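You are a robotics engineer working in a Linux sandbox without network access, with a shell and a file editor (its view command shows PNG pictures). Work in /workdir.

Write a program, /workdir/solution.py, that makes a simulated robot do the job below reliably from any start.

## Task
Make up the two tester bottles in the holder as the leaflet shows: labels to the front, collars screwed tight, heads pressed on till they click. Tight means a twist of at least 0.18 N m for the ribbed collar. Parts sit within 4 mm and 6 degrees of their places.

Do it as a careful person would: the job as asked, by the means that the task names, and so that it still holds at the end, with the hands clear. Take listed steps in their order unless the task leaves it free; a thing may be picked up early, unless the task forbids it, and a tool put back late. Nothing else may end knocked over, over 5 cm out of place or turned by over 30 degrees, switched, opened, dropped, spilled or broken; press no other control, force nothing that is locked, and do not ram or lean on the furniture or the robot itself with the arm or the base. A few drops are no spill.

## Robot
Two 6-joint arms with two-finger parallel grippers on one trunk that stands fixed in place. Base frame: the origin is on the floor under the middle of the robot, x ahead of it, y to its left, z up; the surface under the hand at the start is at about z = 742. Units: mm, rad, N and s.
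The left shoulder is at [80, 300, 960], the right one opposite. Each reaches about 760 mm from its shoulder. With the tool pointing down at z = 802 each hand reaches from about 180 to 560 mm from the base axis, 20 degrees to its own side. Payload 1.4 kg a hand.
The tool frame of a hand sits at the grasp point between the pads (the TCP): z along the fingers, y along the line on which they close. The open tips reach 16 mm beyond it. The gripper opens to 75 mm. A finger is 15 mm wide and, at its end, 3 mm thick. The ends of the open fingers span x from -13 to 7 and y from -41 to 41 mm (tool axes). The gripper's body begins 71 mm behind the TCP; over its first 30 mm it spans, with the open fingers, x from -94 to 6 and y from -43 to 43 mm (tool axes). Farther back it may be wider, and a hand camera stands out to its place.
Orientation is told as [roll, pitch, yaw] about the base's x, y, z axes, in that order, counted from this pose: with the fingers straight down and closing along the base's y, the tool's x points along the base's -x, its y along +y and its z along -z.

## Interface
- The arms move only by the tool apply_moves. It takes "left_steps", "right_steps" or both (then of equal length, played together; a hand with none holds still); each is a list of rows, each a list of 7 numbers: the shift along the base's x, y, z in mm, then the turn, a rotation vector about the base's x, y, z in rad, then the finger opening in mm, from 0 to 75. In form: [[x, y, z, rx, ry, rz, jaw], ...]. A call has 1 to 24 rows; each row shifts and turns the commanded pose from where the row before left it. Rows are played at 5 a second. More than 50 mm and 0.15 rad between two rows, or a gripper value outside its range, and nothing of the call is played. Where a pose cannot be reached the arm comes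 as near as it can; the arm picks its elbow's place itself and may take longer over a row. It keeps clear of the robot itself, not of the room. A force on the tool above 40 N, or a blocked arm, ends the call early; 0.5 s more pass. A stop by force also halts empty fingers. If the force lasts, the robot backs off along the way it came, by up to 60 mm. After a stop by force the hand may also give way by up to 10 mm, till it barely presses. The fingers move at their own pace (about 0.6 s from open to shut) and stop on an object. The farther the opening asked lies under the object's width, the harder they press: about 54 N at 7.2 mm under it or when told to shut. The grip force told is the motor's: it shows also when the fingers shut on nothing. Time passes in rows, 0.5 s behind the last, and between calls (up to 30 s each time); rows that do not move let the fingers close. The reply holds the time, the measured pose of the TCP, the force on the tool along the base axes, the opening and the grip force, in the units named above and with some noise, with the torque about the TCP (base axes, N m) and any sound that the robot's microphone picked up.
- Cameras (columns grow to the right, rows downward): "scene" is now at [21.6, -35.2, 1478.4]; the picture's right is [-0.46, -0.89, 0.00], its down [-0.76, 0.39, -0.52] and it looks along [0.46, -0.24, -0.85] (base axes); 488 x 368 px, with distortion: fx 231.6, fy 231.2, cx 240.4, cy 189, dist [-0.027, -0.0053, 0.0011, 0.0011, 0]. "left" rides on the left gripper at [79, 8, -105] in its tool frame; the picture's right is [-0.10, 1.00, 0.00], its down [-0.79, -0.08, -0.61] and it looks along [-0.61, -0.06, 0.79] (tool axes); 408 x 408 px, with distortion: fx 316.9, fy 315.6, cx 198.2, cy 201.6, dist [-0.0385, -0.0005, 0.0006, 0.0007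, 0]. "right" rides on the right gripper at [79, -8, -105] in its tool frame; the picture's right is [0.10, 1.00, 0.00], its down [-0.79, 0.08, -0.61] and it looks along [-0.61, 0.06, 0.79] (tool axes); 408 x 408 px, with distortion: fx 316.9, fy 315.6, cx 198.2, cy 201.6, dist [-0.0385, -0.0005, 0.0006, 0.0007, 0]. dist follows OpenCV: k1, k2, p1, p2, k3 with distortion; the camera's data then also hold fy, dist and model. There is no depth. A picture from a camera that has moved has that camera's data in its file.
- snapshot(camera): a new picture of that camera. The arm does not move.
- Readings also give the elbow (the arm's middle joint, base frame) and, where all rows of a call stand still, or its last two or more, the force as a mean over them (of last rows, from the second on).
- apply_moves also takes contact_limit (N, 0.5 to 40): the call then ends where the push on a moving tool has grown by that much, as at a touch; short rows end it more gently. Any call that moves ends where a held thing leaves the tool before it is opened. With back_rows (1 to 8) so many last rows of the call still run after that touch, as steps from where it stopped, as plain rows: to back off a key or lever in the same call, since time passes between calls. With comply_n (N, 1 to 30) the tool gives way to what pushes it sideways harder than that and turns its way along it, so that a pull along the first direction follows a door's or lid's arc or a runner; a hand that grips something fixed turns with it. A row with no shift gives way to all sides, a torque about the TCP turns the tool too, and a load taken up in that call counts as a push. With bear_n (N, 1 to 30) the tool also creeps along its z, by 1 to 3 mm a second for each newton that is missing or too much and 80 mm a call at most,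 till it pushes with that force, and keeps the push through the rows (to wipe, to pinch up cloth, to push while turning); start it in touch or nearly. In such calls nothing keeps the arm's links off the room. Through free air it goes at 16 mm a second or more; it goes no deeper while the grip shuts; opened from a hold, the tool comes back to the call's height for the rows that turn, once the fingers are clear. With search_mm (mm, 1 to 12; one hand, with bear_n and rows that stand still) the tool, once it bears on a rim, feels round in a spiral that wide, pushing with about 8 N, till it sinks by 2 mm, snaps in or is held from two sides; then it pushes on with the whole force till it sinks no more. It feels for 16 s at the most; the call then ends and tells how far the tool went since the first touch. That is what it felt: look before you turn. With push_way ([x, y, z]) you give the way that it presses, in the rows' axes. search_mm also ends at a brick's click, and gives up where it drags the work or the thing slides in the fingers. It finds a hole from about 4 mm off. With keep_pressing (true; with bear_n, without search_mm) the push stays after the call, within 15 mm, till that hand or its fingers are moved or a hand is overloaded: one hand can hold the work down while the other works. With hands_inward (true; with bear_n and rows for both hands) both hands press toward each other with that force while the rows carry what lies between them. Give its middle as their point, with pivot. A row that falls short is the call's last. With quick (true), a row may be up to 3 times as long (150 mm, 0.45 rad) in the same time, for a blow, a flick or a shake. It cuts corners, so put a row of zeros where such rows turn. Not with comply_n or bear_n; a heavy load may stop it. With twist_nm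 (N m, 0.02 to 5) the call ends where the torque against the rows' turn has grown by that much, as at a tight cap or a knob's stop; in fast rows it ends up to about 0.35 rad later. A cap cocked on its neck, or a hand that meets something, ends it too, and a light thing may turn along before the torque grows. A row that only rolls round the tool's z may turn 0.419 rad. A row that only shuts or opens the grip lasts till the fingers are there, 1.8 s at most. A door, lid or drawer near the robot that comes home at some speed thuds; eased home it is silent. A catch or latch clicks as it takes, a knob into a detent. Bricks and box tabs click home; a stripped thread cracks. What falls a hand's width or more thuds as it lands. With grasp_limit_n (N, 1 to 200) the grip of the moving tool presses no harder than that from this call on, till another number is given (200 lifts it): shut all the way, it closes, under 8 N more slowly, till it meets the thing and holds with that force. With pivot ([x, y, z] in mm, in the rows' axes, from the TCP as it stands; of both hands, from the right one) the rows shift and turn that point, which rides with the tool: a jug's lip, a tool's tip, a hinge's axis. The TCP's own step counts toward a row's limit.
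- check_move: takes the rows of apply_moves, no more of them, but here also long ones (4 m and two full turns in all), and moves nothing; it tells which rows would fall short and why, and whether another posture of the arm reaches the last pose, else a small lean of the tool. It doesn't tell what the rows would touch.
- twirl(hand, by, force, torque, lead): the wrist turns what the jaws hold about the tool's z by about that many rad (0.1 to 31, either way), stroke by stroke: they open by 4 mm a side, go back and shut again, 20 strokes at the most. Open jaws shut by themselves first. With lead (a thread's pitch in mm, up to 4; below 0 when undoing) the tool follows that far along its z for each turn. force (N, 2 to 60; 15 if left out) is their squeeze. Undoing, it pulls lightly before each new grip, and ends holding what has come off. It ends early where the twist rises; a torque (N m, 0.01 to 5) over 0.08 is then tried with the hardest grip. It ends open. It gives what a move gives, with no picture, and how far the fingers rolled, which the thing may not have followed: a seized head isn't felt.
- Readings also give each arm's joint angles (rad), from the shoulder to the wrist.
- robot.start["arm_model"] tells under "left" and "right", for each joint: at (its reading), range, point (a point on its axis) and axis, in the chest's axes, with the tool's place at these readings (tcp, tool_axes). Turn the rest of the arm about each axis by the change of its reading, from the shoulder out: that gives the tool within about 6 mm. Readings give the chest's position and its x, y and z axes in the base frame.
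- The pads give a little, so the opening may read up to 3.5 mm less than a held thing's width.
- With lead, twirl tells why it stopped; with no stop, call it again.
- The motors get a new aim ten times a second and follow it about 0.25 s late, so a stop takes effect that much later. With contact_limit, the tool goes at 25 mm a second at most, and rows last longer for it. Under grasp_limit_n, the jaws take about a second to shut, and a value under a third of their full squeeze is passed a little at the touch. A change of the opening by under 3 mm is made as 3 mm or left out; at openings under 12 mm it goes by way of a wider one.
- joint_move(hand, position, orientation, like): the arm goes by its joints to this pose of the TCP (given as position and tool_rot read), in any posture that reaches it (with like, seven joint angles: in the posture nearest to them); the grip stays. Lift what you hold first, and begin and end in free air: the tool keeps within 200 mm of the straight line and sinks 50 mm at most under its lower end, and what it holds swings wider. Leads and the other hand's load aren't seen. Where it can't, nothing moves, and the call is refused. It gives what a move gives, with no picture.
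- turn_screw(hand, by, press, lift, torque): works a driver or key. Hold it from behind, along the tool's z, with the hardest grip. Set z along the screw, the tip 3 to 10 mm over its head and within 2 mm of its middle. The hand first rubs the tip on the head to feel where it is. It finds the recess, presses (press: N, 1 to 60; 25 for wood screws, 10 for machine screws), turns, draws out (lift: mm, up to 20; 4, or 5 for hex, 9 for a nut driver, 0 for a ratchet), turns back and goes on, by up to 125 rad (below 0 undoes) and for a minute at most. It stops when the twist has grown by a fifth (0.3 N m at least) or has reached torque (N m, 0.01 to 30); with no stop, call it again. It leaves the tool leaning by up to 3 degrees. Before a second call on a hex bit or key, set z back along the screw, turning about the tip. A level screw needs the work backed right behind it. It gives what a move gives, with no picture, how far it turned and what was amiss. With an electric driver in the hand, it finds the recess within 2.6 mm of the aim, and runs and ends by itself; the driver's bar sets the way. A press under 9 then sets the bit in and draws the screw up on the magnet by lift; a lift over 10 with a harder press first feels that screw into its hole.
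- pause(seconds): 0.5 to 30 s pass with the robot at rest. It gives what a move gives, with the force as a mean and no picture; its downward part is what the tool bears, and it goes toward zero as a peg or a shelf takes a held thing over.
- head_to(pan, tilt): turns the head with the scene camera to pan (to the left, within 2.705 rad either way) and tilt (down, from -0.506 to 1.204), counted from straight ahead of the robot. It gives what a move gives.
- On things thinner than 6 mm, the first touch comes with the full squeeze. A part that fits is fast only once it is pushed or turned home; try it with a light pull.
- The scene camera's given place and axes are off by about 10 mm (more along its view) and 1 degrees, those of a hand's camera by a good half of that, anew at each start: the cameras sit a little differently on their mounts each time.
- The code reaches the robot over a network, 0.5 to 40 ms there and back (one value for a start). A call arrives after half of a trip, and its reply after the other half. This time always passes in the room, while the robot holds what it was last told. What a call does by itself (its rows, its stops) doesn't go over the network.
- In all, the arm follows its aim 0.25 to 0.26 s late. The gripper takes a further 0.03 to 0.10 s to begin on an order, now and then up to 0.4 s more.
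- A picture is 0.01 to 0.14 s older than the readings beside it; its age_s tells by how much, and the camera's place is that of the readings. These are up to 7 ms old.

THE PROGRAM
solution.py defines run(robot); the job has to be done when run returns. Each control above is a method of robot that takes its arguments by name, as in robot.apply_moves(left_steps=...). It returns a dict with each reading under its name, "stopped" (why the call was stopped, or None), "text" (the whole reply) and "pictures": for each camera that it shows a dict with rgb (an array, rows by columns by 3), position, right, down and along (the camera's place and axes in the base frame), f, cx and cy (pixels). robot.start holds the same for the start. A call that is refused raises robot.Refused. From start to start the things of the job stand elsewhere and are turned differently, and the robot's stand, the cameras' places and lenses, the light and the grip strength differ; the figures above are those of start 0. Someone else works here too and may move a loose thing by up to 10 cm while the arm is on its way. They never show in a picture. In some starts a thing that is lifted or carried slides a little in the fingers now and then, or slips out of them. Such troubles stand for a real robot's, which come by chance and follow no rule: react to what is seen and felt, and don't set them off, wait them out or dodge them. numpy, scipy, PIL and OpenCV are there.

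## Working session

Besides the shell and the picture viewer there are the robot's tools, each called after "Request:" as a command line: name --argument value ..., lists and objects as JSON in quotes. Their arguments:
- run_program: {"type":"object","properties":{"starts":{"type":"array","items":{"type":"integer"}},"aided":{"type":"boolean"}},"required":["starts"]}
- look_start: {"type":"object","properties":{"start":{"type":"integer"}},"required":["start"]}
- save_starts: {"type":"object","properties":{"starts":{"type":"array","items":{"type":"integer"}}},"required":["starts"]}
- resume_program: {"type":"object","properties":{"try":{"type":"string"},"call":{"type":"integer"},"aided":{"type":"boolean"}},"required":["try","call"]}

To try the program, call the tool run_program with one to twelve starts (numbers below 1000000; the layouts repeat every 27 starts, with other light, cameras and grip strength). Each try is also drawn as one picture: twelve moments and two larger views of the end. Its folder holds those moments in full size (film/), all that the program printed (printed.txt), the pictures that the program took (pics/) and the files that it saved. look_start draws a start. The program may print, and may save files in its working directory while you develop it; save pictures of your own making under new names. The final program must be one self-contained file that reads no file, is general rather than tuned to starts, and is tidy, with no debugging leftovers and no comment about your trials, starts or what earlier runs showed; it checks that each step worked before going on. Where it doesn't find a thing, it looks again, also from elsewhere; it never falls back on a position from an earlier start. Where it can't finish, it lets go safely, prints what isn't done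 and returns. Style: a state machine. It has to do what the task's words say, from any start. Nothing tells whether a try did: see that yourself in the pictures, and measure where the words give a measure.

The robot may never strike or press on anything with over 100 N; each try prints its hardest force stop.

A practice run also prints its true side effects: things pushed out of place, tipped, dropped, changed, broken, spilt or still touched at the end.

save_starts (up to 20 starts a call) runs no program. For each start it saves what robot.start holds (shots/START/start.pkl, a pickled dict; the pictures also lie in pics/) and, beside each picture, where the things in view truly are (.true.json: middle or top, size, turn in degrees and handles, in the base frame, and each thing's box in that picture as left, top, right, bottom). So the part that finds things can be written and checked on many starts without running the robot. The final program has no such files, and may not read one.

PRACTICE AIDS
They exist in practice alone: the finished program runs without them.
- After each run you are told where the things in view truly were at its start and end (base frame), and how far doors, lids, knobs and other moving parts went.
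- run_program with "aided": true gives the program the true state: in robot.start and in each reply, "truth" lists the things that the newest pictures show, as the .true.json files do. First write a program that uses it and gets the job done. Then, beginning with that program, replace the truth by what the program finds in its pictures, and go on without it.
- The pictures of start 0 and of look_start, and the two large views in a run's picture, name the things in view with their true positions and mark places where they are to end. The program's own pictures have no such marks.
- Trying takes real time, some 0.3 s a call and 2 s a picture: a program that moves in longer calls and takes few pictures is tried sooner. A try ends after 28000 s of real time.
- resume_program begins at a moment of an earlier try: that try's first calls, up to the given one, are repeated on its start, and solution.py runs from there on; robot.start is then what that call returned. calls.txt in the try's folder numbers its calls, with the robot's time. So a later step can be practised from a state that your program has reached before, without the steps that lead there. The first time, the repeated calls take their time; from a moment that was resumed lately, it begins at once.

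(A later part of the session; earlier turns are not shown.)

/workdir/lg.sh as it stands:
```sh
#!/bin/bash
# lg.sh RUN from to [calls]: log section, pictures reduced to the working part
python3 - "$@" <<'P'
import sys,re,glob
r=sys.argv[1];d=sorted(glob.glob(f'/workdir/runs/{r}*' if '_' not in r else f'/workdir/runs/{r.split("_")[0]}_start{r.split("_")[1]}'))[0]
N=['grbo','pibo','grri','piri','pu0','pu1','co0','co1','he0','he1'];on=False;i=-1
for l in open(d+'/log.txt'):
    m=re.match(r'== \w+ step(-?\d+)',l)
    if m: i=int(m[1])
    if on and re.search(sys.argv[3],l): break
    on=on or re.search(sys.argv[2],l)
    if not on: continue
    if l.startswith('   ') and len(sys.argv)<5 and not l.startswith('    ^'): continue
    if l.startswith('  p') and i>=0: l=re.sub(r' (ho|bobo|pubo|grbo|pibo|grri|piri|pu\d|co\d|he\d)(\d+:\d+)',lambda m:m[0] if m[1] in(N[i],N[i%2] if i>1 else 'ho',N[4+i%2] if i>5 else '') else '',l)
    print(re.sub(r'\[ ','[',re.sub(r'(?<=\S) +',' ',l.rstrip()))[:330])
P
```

```bash
cd /workdir && cat src/e_finder.py src/f_planner.py
```

```text
# -------------------------------------------------------------------------------------- finding

@functools.cache
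def surface(shape):
    """Points on the outside of a shape, with their normals and paints."""
    random, found = np.random.default_rng(0), []
    for way in unit(random.normal(size=(24, 3))):
        eye = shape.middle + 1000 * way
        rays = unit(random.uniform(shape.corners.min(0), shape.corners.max(0), (120, 3)) - eye)
        depth, paint, normal, _ = cast([(shape, np.eye(4))], eye, rays)
        met = np.isfinite(depth)
        found.append(np.column_stack([eye + rays[met] * depth[met, None], normal[met], paint[met]]))
    rows = random.permutation(np.vstack(found))[:300]
    return rows[:, :3], rows[:, 3:6], rows[:, 6].astype(int)


def misfit(tone, paint, normal):
    return np.sum(((tone - lit(paint, normal)) / PAINT_SPREAD[paint]) ** 2, -1)


class Finder:
    """Finds things where a picture's colours are not explained by what is known so far."""
    STRIDE = 3

    def __init__(self, world, picture):
        self.world, self.picture = world, picture
        self.depth = self.tone = self.rival = None

    def explain(self):
        """Works out for each pixel the depth of what is known, and the misfit that a new thing has to beat."""
        picture, camera = self.picture, self.world.camera_pose(self.picture)
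        grid = np.stack(np.meshgrid(*(np.arange(1.0, size, self.STRIDE) for size in picture.size)), -1)
        rays = picture.rays(grid.reshape(-1, 2)) @ camera[:3, :3].T
        depth, paint, normal, _ = cast(self.world.in_sight(picture.camera), origin(camera), rays)
        depth = np.minimum(depth, 1e4)
        ahead = np.all(np.abs((origin(camera) + rays * depth[:, None])[:, :2] - (430, 0)) < (230, 500), 1)
        known = ahead & (paint != PAINT["other"])
        offsets = sample(picture.tone, grid).reshape(-1, 3) - lit(paint, normal)
        self.tone = picture.tone - np.median(offsets[known] if known.any() else offsets, 0)

        def full(values):
            return cv2.resize(values.reshape(*grid.shape[:2], -1).astype(np.float32), tuple(picture.size),
                              interpolation=cv2.INTER_NEAREST)

        as_known = np.sum(((self.tone - full(lit(paint, normal))) / full(PAINT_SPREAD[paint])) ** 2, -1)
        as_any = np.min([misfit(self.tone, each, 0.7 * Z) for name, each in PAINT.items() if name != "other"], 0)
        self.depth, self.rival = full(depth), np.minimum(np.minimum(as_known, as_any + 6), 12)

    def scores(self, shape, poses):
        """For each pose, how far a shape's paints show inside its outline and not around it; 1 at best."""
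        points, normals, paints = surface(shape)
        camera = self.world.camera_pose(self.picture)
        sight, normals = carry(poses, points) - origin(camera), normals @ np.swapaxes(poses[:, :3, :3], 1, 2)
        pixels, reach = self.picture.project(sight @ camera[:3, :3]), np.linalg.norm(sight, axis=-1)

        def evidence(at, paint, normal, distance):
            column, row = np.moveaxis(np.clip(at.round(), 0, self.picture.size - 1).astype(int), -1, 0)
            shown = self.picture.shows(at, 0) & (distance < self.depth[row, column] + 15)
            return shown * np.tanh((self.rival[row, column] - misfit(self.tone[row, column], paint, normal)) / 3)

        facing = np.maximum(-np.sum(sight * normals, -1), 0) / np.sqrt(np.bincount(paints))[paints]
        inside = np.sum(facing * evidence(pixels, paints, normals, reach), 1) / facing.sum(1)
        ways = compass(16)[:, :2]
        outermost = np.take_along_axis(pixels, (pixels @ ways.T).argmax(1)[..., None], 1)
        outermost = np.hstack([outermost, (outermost + np.roll(outermost, 1, 1)) / 2])
        around = outermost + np.vstack([ways, ways]) * (2 + 6 * self.picture.focal[0] / reach.mean(1))[:, None, None]
        return inside - np.maximum(evidence(around, shape.paint, 0.7 * Z, 0), 0).mean(1)

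    def guesses(self, shape, attitudes, near, radius):
        """The likeliest resting poses of a shape, by a particle search over place and heading."""
        random, camera = self.world.random, self.world.camera_pose(self.picture)
        row, column = np.nonzero(self.rival - misfit(self.tone, shape.paint, 0.7 * Z) > 2)
        rays = self.picture.rays(np.column_stack([column, row]).astype(float)) @ camera[:3, :3].T
        attitude, headings = attitudes[random.integers(len(attitudes), size=len(rays))], random.uniform(0, 2 * np.pi, len(rays))
        key, middle = np.moveaxis(carry(turn(Z, headings) @ attitude, [shape.solids[0].corners.mean(0), shape.middle]), 1, 0)
        drop = origin(self.world.table.pose)[2] + BOARD_TOP / 2 + key[:, 2] - origin(camera)[2]
        spots = (origin(camera) + rays * (drop / np.minimum(rays[:, 2], -0.01))[:, None] + middle - key)[:, :2]

        def allowed(places):
            return (np.linalg.norm(places - near[:2], axis=1) < radius) & self.world.on_bench(places)

        inside = np.flatnonzero(allowed(spots))
        if not len(inside):
            return []
        size = np.ptp(shape.corners, axis=0)[:2].min()
        _, cell, crowd = np.unique((spots[inside] / size).round(), axis=0, return_inverse=True, return_counts=True)
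        chance = 1 / np.sqrt(crowd[cell.ravel()])
        drawn = random.choice(inside, 1000, p=chance / chance.sum())
        trials, attitude = np.column_stack([spots, headings])[drawn], attitude[drawn]
        for scatter, kept in ((0.15, 20), (0.15, 10), (0.08, 6), (0.04, 4), (0.02, 4)):
            trials = trials + random.normal(size=trials.shape) * scatter * (size, size, 2.5)
            poses = self.world.resting(shape, attitude, trials[:, :2], trials[:, 2])
            scores, best = self.scores(shape, poses) - ~allowed(trials[:, :2]), []
            left = np.where(scores > scores.max() - 0.1 - 3 * scatter, scores, -np.inf)
            while len(best) < kept and np.isfinite(left.max()):
                best.append(left.argmax())
                alike = (np.abs(wrap(trials[:, 2] - trials[best[-1], 2])) < 0.6) | shape.round
                left[alike & (np.linalg.norm(trials[:, :2] - trials[best[-1], :2], axis=1) < 0.7 * size)] = -np.inf
            trials, attitude = np.repeat(trials[best], 40, 0), np.repeat(attitude[best], 40, 0)
        return [(poses[index], scores[index]) for index in best if scores[index] > 0.15]

    def find(self, thing, near, radius):
        """Looks for a thing within a radius of a point, and enters it in the world if its edges match."""
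        world = self.world
        before, thing.known = world.remember(), False
        results = []
        self.explain()
        for guess, score in self.guesses(thing.shape, np.eye(4)[None], near, radius):
            world.set_down(thing, guess, 30)
            match = world.observe(self.picture, [thing], seek=False)[thing]
            if match.share + score > 1.05:
                results.append((match.share + score, world.remember()))
            world.recall(before)
        world.recall(max(results, key=lambda result: result[0])[1] if results else before)
        return bool(results)

# ------------------------------------------------------------------------------------- planning

class Trouble(Exception):
    """Something did not go as planned; the job takes stock and tries again."""


@dataclass
class Hold:
    """How a kind of part is gripped: at what height and width, how hard, and where on the pads."""
    height: float
    width: float
    force: float
    pad: tuple
    azimuths: tuple = tuple(range(0, 360, 10))

    @property
    def opening(self):
        return self.width + 16

    def grips(self, leans=range(0, 61, 10)):
        """Tool poses in the part's frame, by lean and azimuth."""
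        axes = leaning(np.array(self.azimuths) * DEG, np.array(leans)[:, None] * DEG)
        return shift(self.height * Z) @ axes @ shift(-np.array(self.pad))


@dataclass
class Step:
    """One part of the leaflet: its seat in the frame of its base, and from how high it slides in."""
    part: Thing
    hold: Hold
    base: Thing
    seat: np.ndarray
    entry: float
    done: bool = False

    @property
    def goal(self):
        return self.base.pose @ self.seat


@dataclass
class Transfer:
    """An arm and a grip that bring a part to its seat, or else to a stop on the table for a new grip."""
    arm: Arm
    grip: np.ndarray
    stop: np.ndarray = None


def backed_off(tool, mm=45):
    """Where the tool comes from and leaves to: back along the fingers and somewhat up."""
    return shift(mm * unit(0.6 * Z - z_axis(tool))) @ tool


class Planner:
    JOINT_WEIGHTS = np.array([450, 400, 350, 220, 170, 100])
    HOVER = 12.0

    def __init__(self, world):
        self.world = world

    def obstacles(self, without=()):
        """The bodies to stay well clear of, and the floors that fingertips may come close to."""
        world = self.world
        flat = [(TABLE, world.table), (BOTTLE_BOARD, world.bottle_board), (RACK_BOARD, world.pump_board)]
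        walls = world.scenery([*without, *(thing for _, thing in flat)])
        return (walls + [(RACK, world.pump_board.pose)] * world.pump_board.known,
                [(shape, thing.pose) for shape, thing in flat if thing.known])

    @staticmethod
    def gap_to(bodies, centres, radii, limit):
        result = np.full(centres.shape[:-2], float(limit))
        for shape, T in bodies:
            result = np.minimum(result, (shape.distance(carry(inverse(T), centres), radii + limit) - radii).min(-1))
        return result

    def clearance(self, arm, joints, opening=None, touching=(), alone=False, limit=60):
        """The arm's room at many joint readings: to walls, and to floors and the bodies it is to touch."""
        held = [thing for thing in self.world.things if thing.hand is arm]
        opening = arm.gap if opening is None else opening
        hand = np.vstack([shape.balls + [0, side * opening / 2, 0, 0] for side, shape in FINGERS.items()]
                         + [shape.balls + [0, 0, 0, 4] for shape in (PALM, HAND_CAMERA)]
                         + [np.column_stack([carry(thing.local, thing.shape.balls[:, :3]), thing.shape.balls[:, 3]])
                            for thing in held if thing not in touching])
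        frames = arm.frames(joints)
        centres = np.concatenate([carry(frames[-1], hand[:, :3])]
                                 + [carry(frame, link.balls[:, :3]) for link, frame in zip(LINKS, frames[1:])], -2)
        radii = np.concatenate([hand[:, 3]] + [link.balls[:, 3] for link in LINKS])
        walls, floors = self.obstacles([*held, *touching])
        walls += [] if alone else self.world.other(arm).bulk()
        floors += [(thing.shape, thing.pose) for thing in touching if thing not in held]
        own_post = self.gap_to([(SHOULDER_POST, arm.foot)], centres[..., :len(hand), :], hand[:, 3], limit)
        return (np.where(own_post > 0, self.gap_to(walls, centres, radii, limit), own_post),
                self.gap_to(floors, centres, radii, limit))

    @staticmethod
    def strain(arm, tools):
        """How awkward tool poses are for an arm; infinite out of reach."""
        joints = arm.solve(tools)
        room = joint_room(joints)
        cost = 0.15 / np.maximum(room, 0.01) + 0.3 * (joints[..., 4] - np.pi / 2) ** 2 + 0.15 * joints[..., 5] ** 2
        return np.where(room > 0.07, cost, np.inf)

    def handling_cost(self, arm, tools, rise, opening, touching):
        """Cost of gripping or letting go at tool poses, with the ways in and out; infinite where it can't be."""
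        ways = np.stack([tools, backed_off(tools, 20), backed_off(tools), shift(rise / 2 * Z) @ tools, shift(rise * Z) @ tools])
        cost = self.strain(arm, ways).max(0)
        able = np.isfinite(cost)
        if able.any():
            walls, floors = self.clearance(arm, arm.solve(ways[:, able]), opening, touching, alone=True, limit=20)
            cost[able] += np.where((walls.min(0) > 1.5) & (floors.min(0) > 0.3), 8 / np.maximum(walls.min(0), 1), np.inf)
        return cost

    def lift_height(self, part):
        """How far a part has to rise to be free of what stands close around it."""
        heights = np.arange(25.0, 200, 5)
        centres = carry(shift(heights[:, None] * Z) @ part.pose, part.shape.balls[:, :3])
        caught = self.gap_to(self.obstacles([part])[0], centres, part.shape.balls[:, 3], 10) < 4
        return heights[caught].max() + 12 if caught.any() else heights[0]

    def transfer(self, step, barred=()):
        """The next grip on a part: the first of the cheapest chain of grips that ends at its seat."""
        part, hold = step.part, step.hold
        leans = np.arange(0, 61, 10) if tilt(part.pose) < 40 * DEG else np.arange(-100, 101, 20)
        grips, lift = hold.grips(leans), self.lift_height(part)
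        ease = (((leans - 30) / 40) ** 2).clip(0, 1)[:, None]
        arms = list(self.world.arms.values())
        picks = np.array([self.handling_cost(arm, part.pose @ grips, lift, hold.opening, [part]) + ease for arm in arms])
        for arm, tool in barred:
            picks[arms.index(arm)] += 3 * (np.linalg.norm((part.pose @ grips - tool)[..., :3, :3], axis=(2, 3)) < 0.5)
        seats = np.array([self.handling_cost(arm, step.goal @ grips, step.entry + self.HOVER, hold.opening,
                                             self.world.stack_on(step.base) + [part]) for arm in arms])
        if part.shape.round:
            seats = np.broadcast_to(seats.min(2, keepdims=True), seats.shape)
        stops, onward = [None], seats[None]
        if (picks + seats).min() > 7:
            stops = self.stops(part)
            at_stops = np.stack([self.handling_cost(arm, stops[:, None, None] @ grips, 30, hold.opening, [part])
                                 for arm in arms], 1)
            onward = seats
            for _ in range(3):
                after = 2 + (at_stops + onward).min((1, 2, 3), keepdims=True)
                onward = np.minimum(seats, (at_stops + after).min(0))
            stops, onward = [None, *stops], np.concatenate([seats[None], at_stops + after])
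        if not np.isfinite((picks + onward).min()):
            raise Trouble(f"no grip brings the {part.name} to its place")
        stop, arm, lean, azimuth = np.unravel_index((picks + onward).argmin(), onward.shape)
        return Transfer(arms[arm], grips[lean, azimuth], stops[stop])

    def free_spots(self, part):
        """Places on the table, in front of the work, with room all around."""
        top = origin(self.world.table.pose)[2]
        spots = np.array([(x, y, top) for x in range(230, 420, 30) for y in range(-360, 361, 30)], float)
        walls, floors = self.obstacles([part])
        need = 45 + np.ptp(carry(part.pose, part.shape.corners)[:, :2], axis=0).max() / 2
        return spots[self.gap_to(walls + floors[1:], spots[:, None] + 4 * Z, np.zeros(1), need) >= need]

    def stops(self, part):
        """Poses on the table in which a part can be put down to take a new grip."""
        spots = self.free_spots(part)
        spots = [spots[np.linalg.norm(spots[:, :2] - wish, axis=1).argmin()]
                 for wish in ((340, 240), (280, 0), (340, -240)) if len(spots)]
        attitudes = [np.eye(4)]
        return np.array([shift(spot) @ turn(Z, angle * DEG) @ attitude
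                         for spot in spots for attitude in attitudes for angle in range(0, 360, 30)]).reshape(-1, 4, 4)

    def route(self, arm, goal, margin):
        """Joint waypoints to a goal that keep a margin from everything, but for the first and last stretch."""
        ends = np.array([arm.joints, goal])
        at_ends = np.minimum(*self.clearance(arm, ends, limit=margin))

        def distance(a, b):
            return np.linalg.norm((a - b) * self.JOINT_WEIGHTS, axis=-1)

        def free(joints):
            need = np.minimum(margin, (at_ends - 2 + 0.1 * distance(joints[:, None], ends)).min(1))
            return np.minimum(*self.clearance(arm, joints, limit=margin)) >= need

        def passable(a, b):
            return free(np.linspace(a, b, int(distance(a, b) / 12) + 2)).all()

        if passable(*ends):
            return ends
        random, tools = self.world.random, arm.frames(ends)[-1]
        inward = unit((origin(arm.foot) - origin(tools)) * [1, 1, 0])
        vias = [shift(up * Z + back * inward) @ tools for up in (0, 60, 130, 220) for back in (0, 70, 150) if up or back]
        between = arm.frames(np.linspace(*ends, 60))[-1]
        vias.append(stepped(between, random.normal((0, -0.1, 0, -70, 0, 90), (0.1, 0.2, 0.2, 70, 70, 70), (60, 6))))
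        vias = arm.solve(np.vstack(vias))
        vias = vias[joint_room(vias) > 0.05]
        nodes = np.vstack([ends, vias[free(vias)]])
        lengths, checked = distance(nodes[:, None], nodes) + 40, set()
        for _ in range(400):
            before = dijkstra(lengths, indices=1, return_predecessors=True)[1]
            if before[0] < 0:
                break
            chain = [0]
            while chain[-1] != 1:
                chain.append(before[chain[-1]])
            for a, b in zip(chain, chain[1:]):
                if (a, b) not in checked and not passable(nodes[a], nodes[b]):
                    lengths[a, b] = lengths[b, a] = 0
                    break
                checked.add((a, b))
            else:
                return nodes[chain]
        raise Trouble(f"no free way for the {arm.name} arm")

    def viewpoint(self, arm, points, azimuth, distance, margin, dip=35 * DEG, behind=()):
        """A tool pose whose camera sees the points, looking as nearly as may be from the wished side and distance."""
        ranges, dips, azimuths = (grid.ravel() for grid in np.meshgrid(
            distance * np.array([0.85, 1, 1.2, 1.5, 1.9]), np.arange(5, 66, 12) * DEG, azimuth + np.arange(-120, 121, 15) * DEG))
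        cameras = leaning(azimuths, 52 * DEG - dips) @ arm.camera_mount
        eyes = points.mean(0) - ranges[:, None] * z_axis(cameras)
        tools = pose(cameras[:, :3, :3], eyes) @ inverse(arm.camera_mount)
        cost = (self.strain(arm, tools) + 2.5 * np.abs(np.log(ranges / distance))
                + 1.5 * (azimuths - azimuth) ** 2 + 2 * (dips - dip) ** 2)
        able = np.flatnonzero(np.isfinite(cost))
        able = able[np.minimum(*self.clearance(arm, arm.solve(tools[able]), limit=margin)) >= margin]
        able = able[np.argsort(cost[able])][:40]
        if not len(able):
            return None
        bodies = self.world.scenery(behind) + self.world.other(arm).bulk()
        hidden = [np.mean(cast(bodies, eye, unit(points - eye))[0] < np.linalg.norm(points - eye, axis=1) - 3) for eye in eyes[able]]
        return tools[able[np.argmin(cost[able] + 6 * np.array(hidden))]]
```

```bash
cd /workdir && cat src/g_hands.py src/h_eyes.py src/j_job.py; cat dev/z_dev.py
```

```text
# --------------------------------------------------------------------------------------- moving

class Hand:
    """Moves one arm and its fingers. Poses are the tool's true ones, as far as the world knows them."""
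    ROWS = 24

    def __init__(self, robot, planner, arm):
        self.robot, self.planner, self.world, self.arm = robot, planner, planner.world, arm
        self.aim, self.opening, self.reply = arm.read_pose, 75.0, robot.start

    def play(self, aims, **options):
        """Leads the commanded pose through some aims, a row for each."""
        poses = np.array([self.aim, *aims])
        rows = [[*map(float, step[3:]), *map(float, step[:3]), float(self.opening)]
                for step in step_between(poses[:-1], poses[1:])]
        for first in range(0, len(rows), self.ROWS):
            self.reply = self.robot.apply_moves(**{self.arm.name + "_steps": rows[first:first + self.ROWS]}, **options)
            for arm in self.world.arms.values():
                arm.take_readings(self.reply)
            if self.reply["stopped"] or "short" in self.reply["text"]:
                self.aim = self.arm.read_pose
                raise Trouble(f"the {self.arm.name} arm {self.reply['stopped'] or 'fell short'}")
        self.aim = poses[-1]

    def lag(self):
        """How far the tool stands from its aim: under 3 mm in free air, more where it touches something."""
        return np.linalg.norm(origin(self.aim) - origin(self.arm.read_pose))

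    def follow(self, joints, stride):
        """Moves along a close row of joint readings, by up to stride mm a row and gentler at both ends."""
        if joint_room(joints).min() < min(0, joint_room(joints[0])):
            raise Trouble(f"the {self.arm.name} arm is at the end of its reach")
        poses = link_frames(self.arm.side, joints)[-1]
        pieces = step_between(poses[:-1], poses[1:])
        lengths = np.maximum(np.linalg.norm(pieces[:, 3:], axis=1), 330 * np.linalg.norm(pieces[:, :3], axis=1))
        covered = np.concatenate([[0], np.cumsum(lengths)])
        pace = np.ones(int(covered[-1] / stride) + 2)
        pace[[0, -1]] = 0.5
        marks = np.cumsum(pace) / pace.sum() * covered[-1]
        self.play(link_frames(self.arm.side, np.column_stack([np.interp(marks, covered, joint) for joint in joints.T]))[-1])
        if self.lag() < 3:
            self.aim = stepped(self.aim, 0.3 * step_between(self.aim, self.arm.read_pose))

    def move(self, tool, stride=12):
        """Moves straight to a pose."""
        start = self.arm.frames(joints_for(self.arm.side, self.aim))[-1]
        self.follow(self.arm.solve(stepped(start, np.linspace(0, 1, 30)[:, None] * step_between(start, tool))), stride)

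    def settle(self, tool, within):
        """Moves to a pose and works off what the joints' friction leaves over."""
        for _ in range(4):
            self.move(tool, 8)
            if np.linalg.norm(origin(tool) - origin(self.arm.pose)) < within:
                break

    def margin(self):
        """The room to keep on a free way, given how well the hand's place among the things is known."""
        return 15 + 3 * np.linalg.norm(self.world.doubt(self.world.holder, self.arm, self.arm.pose)[3:])

    def sweep(self, waypoints, stride=40):
        """Moves through free air by the joints, after which the tool stands at its aim."""
        self.follow(np.vstack([np.linspace(a, b, 40) for a, b in zip(waypoints, waypoints[1:])]), stride)
        lag = self.lag()
        if lag > 3:
            self.aim = self.arm.read_pose
        return lag

    def travel(self, tool):
        """Goes to a pose on a free way."""
        loaded = any(thing.hand is self.arm for thing in self.world.things)
        for _ in range(2):
            if self.sweep(self.planner.route(self.arm, self.arm.solve(tool), self.margin()), 28 if loaded else 40) < 6:
                return
        raise Trouble(f"the {self.arm.name} arm is held up")

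    def rest_pose(self, azimuth):
        return self.arm.foot @ turn(Z, azimuth) @ shift((270, 0, 80)) @ leaning(0, 15 * DEG)

    def tuck(self):
        """Draws the hand up and in, then swings it aside: safe before anything is known of the bench."""
        side = self.arm.side
        poses = np.array([self.rest_pose(-side * self.arm.joints[0]), self.rest_pose(side * 50 * DEG)])
        self.sweep([self.arm.joints, *joints_for(side, poses)])

    def park(self):
        home = self.rest_pose(self.arm.side * 50 * DEG)
        if np.linalg.norm(origin(home) - origin(self.arm.pose)) > 60:
            self.travel(home)

    def open(self, opening):
        if self.opening != opening:
            self.opening = opening
            self.play([self.aim] * 2)

    def shut(self, force):
        self.opening = 0.0
        self.play([self.aim] * 3, grasp_limit_n=force)

    def force(self):
        return np.array(self.reply[self.arm.name + "_contact_force"], float)

    def moment(self):
        return np.array(self.reply[self.arm.name + "_moment"], float)

# -------------------------------------------------------------------------------------- looking

class Eyes:
    """Takes pictures, keeps the world up to date with them, and searches for what is missing."""

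    def __init__(self, robot, planner, hands):
        self.robot, self.planner, self.world, self.hands = robot, planner, planner.world, hands
        self.picture = None

    def snapshot(self, camera):
        self.picture = Picture(camera, self.robot.snapshot(camera=camera)["pictures"][camera])
        arm = self.world.arms.get(camera)
        if arm:
            arm.move_to(self.picture.read_pose @ inverse(arm.read_mount))
        return self.picture

    def look(self, camera):
        """Updates all known things from a new picture and tells how each matched."""
        known = [thing for thing in self.world.things if thing.known and thing is not self.world.table]
        return collections.defaultdict(Match, self.world.observe(self.snapshot(camera), known))

    def track(self, thing, camera, slack, frame):
        """Looks at a thing that may have shifted by the slack; tells how it matched."""
        world = self.world
        match = self.look(camera)[thing]
        if match.due >= 10 and match.share < 0.85:
            memory = world.remember()
            world.loosen(thing, slack, frame)
            shifted = world.observe(self.picture, [thing])[thing]
            if shifted.good and shifted.share > match.share + 0.04:
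                return shifted
            world.recall(memory)
        return match

    def find(self, thing, near, radius):
        """Looks for a thing in the latest picture."""
        return Finder(self.world, self.picture).find(thing, near, radius)

    def turn_head(self, point):
        self.robot.head_to(pan=float(np.arctan2(point[1], point[0])), tilt=1.0)

    def go_and_look(self, arm, points, azimuth=None, distance=280, dip=45 * DEG, behind=()):
        """Brings a hand's camera to see some points; gives the matches, or None if there is no such view."""
        hand, points = self.hands[arm], np.atleast_2d(points)
        azimuth = arm.bearing(points.mean(0)) if azimuth is None else azimuth
        tool = self.planner.viewpoint(arm, points, azimuth, distance, hand.margin() + 10, dip, behind)
        if tool is None:
            return None
        hand.travel(tool)
        hand.open(75)
        return self.look(arm.name)

    def set_camera(self, arm):
        """Finds how a hand's camera sits on its mount from the outline of the fingers."""
        good = False
        for opening in (35, 75):
            self.hands[arm].open(opening)
            good |= self.world.observe(self.snapshot(arm.name), [arm])[arm].good
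        return good

# ------------------------------------------------------------------------------------------ job

BOTTLE_HOLD = Hold(height=147, width=23.4, force=25, pad=(-2, 0, 4))
RING_HOLD = Hold(height=10.5, width=36.5, force=12, pad=(0, 0, 9))
PUMP_HOLD = Hold(height=166, width=11.4, force=20, pad=(-1, 0, 6))
COLLAR_HOLD = Hold(height=13, width=32, force=20, pad=(-1, 0, 7))
HEAD_HOLD = Hold(height=16, width=24, force=30, pad=(-1, 0, 6), azimuths=(-20, -10, 0, 10, 20, 160, 170, 180, 190, 200))
PUMP_SEAT = NECK_TOP - FLANGE


def leaflet(world):
    """The steps in the leaflet's order, the green bottle's part before the pink one's."""
    steps = [Step(bottle, BOTTLE_HOLD, world.holder, shift((POCKET_X, y, PLATE_TOP)), POCKET_TOP - PLATE_TOP)
             for bottle, y in zip(world.bottles, (POCKET_Y, -POCKET_Y))]
    for parts, hold, seat, top in ((world.rings, RING_HOLD, SHOULDER_TOP, NECK_TOP),
                                   (world.pumps, PUMP_HOLD, PUMP_SEAT, NECK_TOP),
                                   (world.collars, COLLAR_HOLD, NECK_TOP - 16, PUMP_SEAT + STEM_TOP),
                                   (world.heads, HEAD_HOLD, PUMP_SEAT + STEM_STEP, PUMP_SEAT + STEM_TOP)):
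        steps += [Step(part, hold, bottle, shift(seat * Z), top - seat) for part, bottle in zip(parts, world.bottles)]
    return steps


class State(Enum):
    SURVEY = auto()
    INSPECT = auto()
    CHOOSE = auto()
    PICK = auto()
    SET_ASIDE = auto()
    ALIGN = auto()
    INSERT = auto()
    RELEASE = auto()
    DONE = auto()


class Job:
    def __init__(self, robot):
        self.robot, self.world = robot, World(robot.start)
        self.planner = Planner(self.world)
        self.hands = {arm: Hand(robot, self.planner, arm) for arm in self.world.arms.values()}
        self.eyes = Eyes(robot, self.planner, self.hands)
        self.steps = leaflet(self.world)
        self.step = self.transfer = None
        self.state = State.SURVEY

    @property
    def hand(self):
        return self.hands[self.transfer.arm]

    @property
    def helper(self):
        return self.hands[self.world.other(self.transfer.arm)]

    def run(self):
        while self.state is not State.DONE:
            self.advance()

    def advance(self):
        self.state = getattr(self, self.state.name.lower())()

    def survey(self):
        """Clears the view and finds the large things with the head's camera."""
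        world = self.world
        for arm, hand in self.hands.items():
            hand.tuck()
            self.eyes.set_camera(arm)
        wanted = [world.holder, world.pump_board, *world.bottles, world.bottle_board]
        for aim in ((450, 0, 0), (450, 200, 0), (450, -200, 0)):
            self.eyes.turn_head(aim)
            self.eyes.look("scene")
            for thing in wanted:
                if not thing.known:
                    self.eyes.find(thing, origin(world.holder.pose) if world.holder.known else np.array(aim), 480)
            if all(thing.known for thing in wanted):
                for bottle in world.bottles:
                    self.eyes.find(bottle, origin(bottle.pose), 50)
                return State.INSPECT
        raise Trouble("not found: " + ", ".join(thing.name for thing in wanted if not thing.known))

    def inspect(self):
        """Looks at the work with each hand, which finds the small parts and the arm's own errors."""
        world = self.world
        for arm, board, parts in ((world.arms["left"], world.bottle_board, world.rings),
                                  (world.arms["right"], world.pump_board, world.collars + world.heads)):
            middle = carry(world.holder.pose, 30 * Z)
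            self.eyes.go_and_look(arm, middle, distance=400, behind=[world.holder])
            for aside in (-25 * DEG, 25 * DEG):
                spot = carry(board.pose, 40 * Z)
                self.eyes.go_and_look(arm, spot, arm.bearing(spot) + aside, 300)
                for part in parts:
                    if not part.known:
                        self.eyes.find(part, spot, 220)
            if board is world.pump_board:
                for pump, y in zip(world.pumps, (RACK_HOLE_Y, -RACK_HOLE_Y)):
                    hole = board.pose @ shift((RACK_X, y, RACK_TOP))
                    world.put(pump, hole @ shift(-FLANGE * Z), spread((1, 1, 0), (1.5, 1.5, 0.3)), beside=board, frame=hole)
                self.eyes.go_and_look(arm, carry(board.pose, (RACK_X, 0, RACK_TOP)), distance=260, dip=20 * DEG, behind=[board])
            for aside in (-30 * DEG, 30 * DEG):
                self.eyes.go_and_look(arm, middle, arm.bearing(middle) + aside, 240, behind=[world.holder])
            self.hands[arm].park()
        return State.CHOOSE

    def choose(self):
        self.step = next((step for step in self.steps if not step.done), None)
        return State.PICK if self.step else State.DONE

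    def pick(self):
        world, part, hold = self.world, self.step.part, self.step.hold
        self.transfer = self.planner.transfer(self.step)
        hand, arm, grip = self.hand, self.transfer.arm, self.transfer.grip
        self.helper.park()
        hand.travel(backed_off(part.pose @ grip))
        hand.open(hold.opening)
        world.loosen(part, spread((0, 0, 3), (2, 2, 0)))
        if not self.eyes.look(arm.name)[part].good:
            raise Trouble(f"the {part.name} is not where it was")
        hand.move(backed_off(part.pose @ grip, 18))
        self.eyes.look(arm.name)
        hand.settle(part.pose @ grip, 0.8)
        self.eyes.look(arm.name)
        lift = self.planner.lift_height(part)
        hand.shut(hold.force)
        self.take_up()
        hand.move(shift(lift * Z) @ arm.pose)
        self.eyes.look(arm.name)
        return State.ALIGN if self.transfer.stop is None else State.SET_ASIDE

    def take_up(self):
        """Enters the part as held: the fingers have brought its axis into their middle plane."""
        part, arm = self.step.part, self.transfer.arm
        across, pinch = arm.pose[:3, 1], carry(part.pose, self.step.hold.height * Z)
        centred = aligned(part.pose, z_axis(part.pose) - across * (across @ z_axis(part.pose)), pinch)
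        centred = shift(across * (across @ (origin(arm.pose) - pinch))) @ centred
        self.world.put(part, centred, spread(3, (1.5, 0.7, 1.5)), beside=arm, hand=arm, frame=arm.pose)

    def tool_for(self, goal):
        """The tool pose that brings the held part to a goal; a round part keeps its heading."""
        part = self.step.part
        if part.shape.round:
            goal = pose(aligned(part.pose, z_axis(goal))[:3, :3], origin(goal))
        return goal @ inverse(part.local)

    def set_aside(self):
        part, stop, hand = self.step.part, self.transfer.stop, self.hand
        hand.travel(shift(30 * Z) @ stop @ inverse(part.local))
        self.eyes.look(hand.arm.name)
        hand.move(self.tool_for(shift(6 * Z) @ stop))
        hand.move(self.tool_for(stop), 3)
        self.let_go()
        self.world.set_down(part, stop, 3)
        hand.move(backed_off(hand.arm.pose))
        self.eyes.look(hand.arm.name)
        return State.CHOOSE

    def let_go(self):
        part, hand = self.step.part, self.hand
        self.world.put(part, part.pose, spread(2, 2), beside=part, frame=hand.arm.pose)
        hand.open(self.step.hold.opening)

    def watch(self):
        part, tool = self.step.part, self.hand.arm.pose
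        self.world.loosen(part, spread(0.7, 0.4), tool)
        return [self.eyes.track(part, hand.arm.name, spread((2, 6, 2), (3, 1, 3)), tool) for hand in (self.hand, self.helper)]

    def align(self):
        step, hand, arm = self.step, self.hand, self.transfer.arm
        part, rise = step.part, step.entry + self.planner.HOVER
        tools = step.goal @ turn(Z, np.arange(0, 360, 5) * DEG if part.shape.round else np.zeros(1)) @ inverse(part.local)
        stack = self.world.stack_on(step.base)
        cost = self.planner.handling_cost(arm, tools, rise, step.hold.opening, stack + [part])
        hand.travel(shift(rise * Z) @ tools[cost.argmin()])
        mouth = carry(step.goal, np.outer(step.entry + np.array([-10, 0, 15]), Z))
        facing = np.arctan2(-arm.pose[0, 1], arm.pose[1, 1])
        self.eyes.go_and_look(self.helper.arm, mouth, facing + arm.side * 85 * DEG, 220, 20 * DEG, stack + [part])
        self.watch()
        for _ in range(3):
            hand.settle(self.tool_for(step.goal @ shift((step.entry + 4) * Z)), 0.7)
            self.watch()
            if np.linalg.norm(origin(inverse(step.goal) @ part.pose)[:2]) < 1:
                break
        return State.INSERT

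    def insert(self):
        step, hand = self.step, self.hand
        for height in (step.entry - 4, step.entry / 2, 0.5):
            hand.move(self.tool_for(step.goal @ shift(height * Z)), 5)
            self.watch()
            if hand.lag() > 4:
                raise Trouble("blocked")
        return State.RELEASE

    def release(self):
        step = self.step
        self.let_go()
        self.hand.move(backed_off(self.hand.arm.pose))
        self.world.put(step.part, pose(aligned(step.part.pose, z_axis(step.goal))[:3, :3], origin(step.goal)),
                       spread((0.3, 0.3, 3), (1.5, 1.5, 0.3)), beside=step.base)
        for hand in (self.hand, self.helper):
            self.eyes.look(hand.arm.name)
        self.step.done = True
        return State.CHOOSE


def run(robot):
    Job(robot).run()

# ---- development harness
import pickle, os, time, io, traceback, sys
np.set_printoptions(suppress=True, linewidth=220, precision=1)
_G = globals()
_L = dict(calls=0, pics=0, job=None, f=None, truth={}, clock=0)
def log(*a):
    print(*a, file=_L['f'], flush=True)
def _short(t):
    w = _L['job'].world
    n = ''.join(x[:2] for x in t.name.split())
    for g in (w.pumps, w.collars, w.heads):
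        if t in g: n += str(g.index(t))
    return n
def _statics():
    d = {k: v for k, v in _G.items() if isinstance(v, (Shape, Hold, type)) and not k.startswith('_')}
    d.update({f'State.{s.name}': s for s in State})
    return d
def _dump(job, path):
    ids = {id(v): k for k, v in _statics().items()}; ids[id(job.robot)] = 'robot'
    class P(pickle.Pickler):
        def persistent_id(self, o):
            return 'none' if isinstance(o, Picture) else ids.get(id(o))
    with open(path, 'wb') as f: P(f).dump(job)
def _load(path, robot):
    d = _statics(); d['robot'] = robot; d['none'] = None
    class U(pickle.Unpickler):
        def persistent_load(self, k): return d[k]
    return U(open(path, 'rb')).load()
class _Robot:
    def __init__(s, r): s._r = r; s.start = r.start; s.Refused = r.Refused
    def __getattr__(s, n):
        def call(**kw):
            _L['calls'] += 1
            r = getattr(s._r, n)(**kw)
            if n == 'snapshot':
                _L['pics'] += 1; _L['truth'] = r.get('truth') or []
                job = _L['job']; d = dict(r['pictures'][kw['camera']]); d['rgb'] = cv2.imencode('.png', np.asarray(d['rgb']))[1]
                pickle.dump((kw['camera'], d, _L['truth']), open(f"st/p{_L['pics']:03d}.pkl", 'wb')); _dump(job, f"st/p{_L['pics']:03d}.job")
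            elif n == 'apply_moves':
                h = 'left' if 'left_steps' in kw else 'right'; R = np.array(kw[h + '_steps'])
                o = {k: v for k, v in kw.items() if not k.endswith('steps')}
                extra = {k: v for k, v in r.items() if not k.startswith(('left_', 'right_', 'left joints', 'right joints', 'chest', 'head', 'text', 'pictures', 'clock', 'truth', 'stopped'))}
                log(f"   c{_L['calls']} t{r['clock']:.0f} {h[0]} n{len(R)} d{R[:, :3].sum(0)} r{R[:, 3:6].sum(0) / DEG} j{R[-1, 6]:.0f} {o or ''} -> {np.array(r[h + '_position'])} F{np.array(r[h + '_contact_force'])} M{r[h + '_moment']} g{r[h + '_finger_gap']}/{r[h + '_finger_force']} {r['stopped'] or ''} {extra or ''}")
            elif n != 'head_to':
                log(f"   c{_L['calls']} {n} {kw}", {k: v for k, v in r.items() if not k.startswith(('chest', 'head', 'text', 'pictures', 'truth')) and not any(x in k for x in ('elbow', 'joint', 'rot'))})
            return r
        return call
_NM = {'holder': 'bottle holder', 'green ring': 'green neck ring', 'pink ring': 'pink neck ring', 'collar': 'ribbed collar', 'head': 'pump head'}
def _true(t):
    c = carry(t.pose, t.shape.middle)
    T = [x for x in _L['truth'] if x['name'] == _NM.get(t.name, t.name)]
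    return min(T, key=lambda x: np.linalg.norm(c - x['centre'])) if T else None
def _rel(job):
    st = job.step
    if not st or not st.part.known: return ''
    p = st.part; o = ''
    r = to_twist(inverse(st.goal) @ p.pose)
    if np.linalg.norm(r[3:5]) < 30: o += f" seat{r[3:]} ax{z_axis(inverse(st.goal) @ p.pose)[:2] / DEG}" + ('' if p.shape.round else f" yaw{r[2] / DEG:.1f}") + f" btilt{tilt(st.base.pose) / DEG:.1f}"
    if p.hand: o += f" inhand{carry(p.local, st.hold.height * Z)} a{z_axis(p.local)[:2] / DEG}"
    for t in (p, st.base):
        x = _true(t)
        if x: o += f" T{carry(t.pose, t.shape.middle) - x['centre']}" + (f"/{x.get('tilt')}" if x.get('tilt') else '')
    return o
def _wrap(cls, name, after):
    f = getattr(cls, name)
    def g(self, *a, **k):
        r = f(self, *a, **k); after(self, r, *a, **k); return r
    setattr(cls, name, g)
def _after_obs(w, m, pic, subjects, seek=True, **k):
    if seek and _L['f']: log(f"  p{_L['pics']} {pic.camera[0]} " + ' '.join(f"{_short(k)}{v.due}:{v.share * 100:.0f}" for k, v in m.items() if v.due) + _rel(_L['job']))
_wrap(World, 'observe', _after_obs)
_wrap(Finder, 'find', lambda s, r, t, *a, **k: _L['f'] and log(f"  find {_short(t)} {r} {origin(t.pose)} h{heading(t.pose) / DEG:.0f} t{tilt(t.pose) / DEG:.0f}", (lambda x: x and (x['centre'], x.get('yaw'), x.get('tilt')))(_true(t)) or ''))
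_adv = Job.advance
class _Stop(BaseException): pass
def _advance(job):
    i = next((i for i, s in enumerate(job.steps) if s is job.step), -1)
    log(f"== {job.state.name} step{i} {job.step.part.name if job.step else ''} call{_L['calls']} cpu{time.process_time():.0f}")
    _dump(job, f"st/c{_L['calls']}_{job.state.name}.job")
    if STOP and STOP(job, i): raise _Stop
    _adv(job)
Job.advance = _advance
Trouble.__init__ = lambda s, *a: (Exception.__init__(s, *a), _L['f'] and log('!! Trouble', *a), None)[2]
def run(robot):
    os.makedirs('st', exist_ok=True); _L['f'] = open('log.txt', 'w'); robot = _Robot(robot)
    if RESUME:
        job = _load(RESUME, robot); _L['calls'] = int(os.path.basename(RESUME)[1:].split('_')[0])
    else: job = Job(robot)
    _L['job'] = job
    try:
        if EXPERIMENT: EXPERIMENT(job)
        else: job.run()
    except _Stop: pass
    except Exception: log(traceback.format_exc()); print(traceback.format_exc()[-400:])
    log(f"end calls{_L['calls']} pics{_L['pics']} cpu{time.process_time():.0f}")
STOP = RESUME = EXPERIMENT = None
_wrap(Hand, 'play', lambda h, r, *a, **k: _L['f'] and h.lag() > 2 and log('      lag', origin(h.aim) - origin(h.arm.read_pose), (joints_for(h.arm.side, h.aim) - h.arm.joints) * 1000))
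```

```bash
cd /workdir && ls runs runs/009_start3 && ls runs/009_start3/st | grep -v '^p' | tr '\n' ' ' && ./lg.sh 009 '== PICK step6' 'zzzz' c | tail -50; cat dev/zoom.py dev/ov.py; ls pics
```

```text
runs:
002_start1
004_start3
005_start18
005_start3
005_start6
005_start9
006_start9
007_start14
007_start6
007_start9
008_start3
009_start3

runs/009_start3:
calls.txt
film
film.png
log.txt
pics
printed.txt
solution.py
st
c0_SURVEY.job c101_RELEASE.job c105_CHOOSE.job c105_PICK.job c118_ALIGN.job c126_INSERT.job c12_INSPECT.job c135_RELEASE.job c139_CHOOSE.job c139_PICK.job c153_ALIGN.job c163_INSERT.job c172_RELEASE.job c176_CHOOSE.job c176_PICK.job c190_ALIGN.job c207_INSERT.job c216_RELEASE.job c220_CHOOSE.job c220_PICK.job c233_ALIGN.job c250_INSERT.job c259_RELEASE.job c263_CHOOSE.job c263_PICK.job c277_ALIGN.job c286_INSERT.job c36_CHOOSE.job c36_PICK.job c47_ALIGN.job c55_INSERT.job c64_RELEASE.job c68_CHOOSE.job c68_PICK.job c81_ALIGN.job c92_INSERT.job    c272 t327 r n2 d[-0.8 -0. -0.1] r[-0. 0. -0.] j48 -> [436.3 -319.6 773.4] F[1.7 -1.3 1.3] M[0.0, -0.07, 0.03] g48.1/0.0 {'the right forearm leant on something, up to 4 N': ''}
      lag [-3.1 0.4 0.2] [0.5 -3.3 4.3 8.1 1.8 0.3]
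   c273 t328 r n2 d[0.1 -0.1 0. ] r[-0. -0. -0.] j48 -> [436.7 -319.4 773.3] F[1.7 -1.5 -0.2] M[-0.01, -0.08, -0.01] g48.1/0.2
      lag [-3.4 0.2 0.3] [-0.4 -2.6 2.3 12.6 1.4 -1.3]
  p125 r co0128:86 T[-5.8 -0.1 7.1] T[-4.5 1.1 6.7]
   c275 t330 r n3 d[0. 0. 0.] r[0. 0. 0.] j0 {'grasp_limit_n': 20} -> [435. -319.4 773.5] F[-1.6 0. 1.1] M[0.02, -0.06, 0.01] g31.3/16.4
   c276 t332 r n4 d[1.7 -0.2 24.9] r[0.1 -0.3 -0. ] j0 -> [434.5 -318.8 796.8] F[-0.5 -0.5 -2.5] M[0.0, -0.03, -0.02] g31.3/16.5
  p126 r co0156:90 inhand[-0.2 0.1 6.1] a[-28.6 0.2] T[-5.9 0.4 8. ] T[-4.3 1.4 6.8]
== ALIGN step6 collar call277 cpu54
   c278 t337 r n17 d[8.6 286.2 189.4] r[-1.7 0.3 -39.9] j0 -> [442.4 -32.8 987.4] F[-1.9 -0.7 0.3] M[-0.03, 0.03, 0.02] g31.3/17.0
   c279 t340 l n16 d[109. -468.3 -57.9] r[3.3 -27.8 -85.4] j75 -> [343.8 40.2 979.1] F[-2.1 1.1 -0.8] M[0.06, 0.09, -0.07] g75.0/0.0
      lag [-0.4 2.6 -1.2] [-7.2 -8.8 13.8 -7.8 -8.8 -5.2]
  p127 l grbo211:87 pu083:83 co058:94 seat[-2. 2.1 65.6] ax[0. 0.1] btilt0.1 inhand[-0.3 0.2 6.2] a[-28.6 0.5] T[-2.9 0.6 7.1]/1 T[-4.3 1.3 6.5]
  p128 r grbo123:79 pu0145:74 co0159:94 seat[-2.4 3. 65.2] ax[-0.1 -0.1] btilt0.1 inhand[-0.4 -0.1 6.5] a[-28.4 0.3] T[-3.3 1.4 6.9]/1 T[-4.1 1.3 6.7]
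  p129 l grbo211:87 pu083:83 co059:94 seat[-2.7 2.8 65.4] ax[0.1 0.1] btilt0.1 inhand[-0.3 -0.1 6.3] a[-28.6 0.3] T[-3.5 1.2 7. ]/1 T[-4.1 1.3 6.5]
   c283 t343 r n3 d[2.3 -2. -8. ] r[0.1 -0. -0. ] j0 -> [445.6 -36. 978.6] F[1.3 1.5 2. ] M[0.0, 0.04, -0.02] g31.3/15.8
   c284 t344 r n2 d[-0.2 0.4 0.3] r[0. -0.1 0.1] j0 -> [445. -34.4 979.5] F[-1.7 -0.4 -0.4] M[0.02, -0.03, 0.01] g31.3/16.9
  p130 r grbo143:87 pu0134:81 co0155:94 seat[0.7 -0.1 57.7] ax[-0.1 -0. ] btilt0.1 inhand[-0.4 -0.1 6.4] a[-28.4 0.2] T[-3. 1.2 7.2]/1 T[-4. 1.2 6.5]
  p131 l grbo211:87 pu083:83 co057:93 seat[0.6 -0.2 57.9] ax[0.1 -0.1] btilt0.1 inhand[-0.3 -0.1 6.3] a[-28.5 -0. ] T[-3.1 1.1 7.3]/1 T[-4. 1.3 6.4]
== INSERT step6 collar call286 cpu58
   c287 t346 r n3 d[-0.4 0.6 -7.9] r[-0.2 -0.1 -0.2] j0 -> [444.6 -33.3 971.7] F[1. 0.3 1.6] M[-0.04, 0.01, -0.02] g31.3/16.5
  p132 r grbo174:88 pu0118:71 co0158:92 seat[0.6 0.4 49.8] ax[0.1 -0.1] btilt0.1 inhand[-0.3 -0.1 6.4] a[-28.5 -0.1] T[-3. 1.7 7.2]/1 T[-3.9 1.2 6.5]
  p133 l grbo211:87 pu071:79 co058:88 seat[0.5 0.4 49.8] ax[0.3 -0.2] btilt0.1 inhand[-0.3 -0.1 6.4] a[-28.5 -0.2] T[-3.1 1.7 7.3]/1 T[-3.9 1.2 6.5]
   c290 t349 r n6 d[-0.7 0.7 -22.9] r[-0.1 -0.2 0.1] j0 -> [444.2 -33.6 949.5] F[3.2 1.8 1.5] M[-0.05, 0.06, 0.02] g31.3/16.8
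  p134 r grbo231:91 pu096:82 co0139:89 seat[0.4 0.1 27.6] ax[-0.3 -0.5] btilt0.1 inhand[-0.3 -0.1 6.5] a[-28.3 -0.2] T[-3.1 1.3 6.8] T[-3.7 1.1 6.2]
  p135 l grbo211:87 pu047:75 co050:66 seat[0.2 -0. 27.6] ax[-0.4 -0.3] btilt0.1 inhand[-0.1 -0.1 6.3] a[-28.3 0. ] T[-2.2 1.2 7.8] T[-3.6 1.2 6.2]
  p135 l co043:91 seat[0.3 -0.7 27. ] ax[-2. -0.4] btilt0.1 inhand[0.6 -0.5 6.5] a[-27.1 0.8] T[-2.4 0.5 7.3] T[-3.6 1.2 6.2]
   c293 t352 r n7 d[0.6 0.5 -25.9] r[-0.3 1.9 -0. ] j0 -> [447.3 -33.7 928.6] F[0.9 0.3 7.9] M[-0.08, 0.08, -0.02] g31.3/16.4
      lag [-2.6 0.8 -5.5] [1.8 11.2 0.4 5.1 -6.5 5. ]
  p136 r grbo233:64 pu059:87 co0124:90 seat[2.5 0.8 6.7] ax[0.6 0.5] btilt0.1 inhand[-0.1 -0.1 6.2] a[-28.7 0.3] T[-2.9 1.3 6.6]/1 T[-3.8 0.3 6.9]/1
  p137 l grbo181:69 co037:87 seat[2.1 0.6 7. ] ax[1. 0.4] btilt0.1 inhand[0.1 -0.1 5.9] a[-28.9 0.1] T[-3.3 1.1 6.9]/1 T[-3.8 0.3 6.9]/1
!! Trouble blocked
Traceback (most recent call last):
  File "solution.py", line 1734, in run
    else: job.run()
          ~~~~~~~^^
  File "solution.py", line 1492, in run
    self.advance()
    ~~~~~~~~~~~~^^
  File "solution.py", line 1723, in _advance
    _adv(job)
    ~~~~^^^^^
  File "solution.py", line 1495, in advance
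    self.state = getattr(self, self.state.name.lower())()
                 ~~~~~~~~~~~~~~~~~~~~~~~~~~~~~~~~~~~~~~^^
  File "solution.py", line 1625, in insert
    raise Trouble("blocked")
<run_path>.Trouble: blocked

end calls295 pics137 cpu61
# zoom.py RUN COLS SIZE n:thing[:half_mm[:z]] ... ; prefix o to overlay
from core import *
r,cols,S=sys.argv[1],int(sys.argv[2]),int(sys.argv[3]);ims=[]
for a in sys.argv[4:]:
    a=a.split(':');ov=a[0][0]=='o';job,pic=replay(r,a[0].lstrip('o'));w=job.world
    ts=[t for t in w.things[1:] if t.known];w.observe(pic,ts)
    t=[t for t in w.things if short(t)==a[1]][0];half=float(a[2]) if len(a)>2 else 30
    c=carry(inverse(w.camera_pose(pic))@t.pose,float(a[3])*Z if len(a)>3 else t.shape.middle);p=pic.project(c);k=S/2/(half*pic.focal[0]/c[2])*(1 if pic.camera=='scene' else -1)
    M=np.array([[k,0,S/2-k*p[0]],[0,k,S/2-k*p[1]]]);im=cv2.warpAffine(pic.rgb,M,(S,S),flags=cv2.INTER_CUBIC)
    im=(255*(im/255)**.7).astype(np.uint8)
    if ov:
        for q in w.outline(pic,ts)[0].pixel@M[:,:2].T+M[:,2]: cv2.circle(im,tuple((q*8).astype(int)),6,(255,0,0),-1,cv2.LINE_AA,3)
    cv2.putText(im,':'.join(a),(3,14),0,.5,(0,255,255),1);ims.append(im)
sheet(ims,cols)
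# ov.py RUN SCALE COLS n...   (n- : before the update)
from core import *
r,k,cols=sys.argv[1],float(sys.argv[2]),int(sys.argv[3]);ims=[]
for n in sys.argv[4:]:
    job,pic=replay(r,n.rstrip('-'));w=job.world
    if not n.endswith('-'):
        m=w.observe(pic,[t for t in w.things[1:] if t.known]);print(n,' '.join(f"{short(k)}{v.due}:{v.share*100:.0f}" for k,v in m.items() if v.due),rel(job))
    ims.append(draw(w,pic,k,n+pic.camera[0]))
sheet(ims,cols)
```

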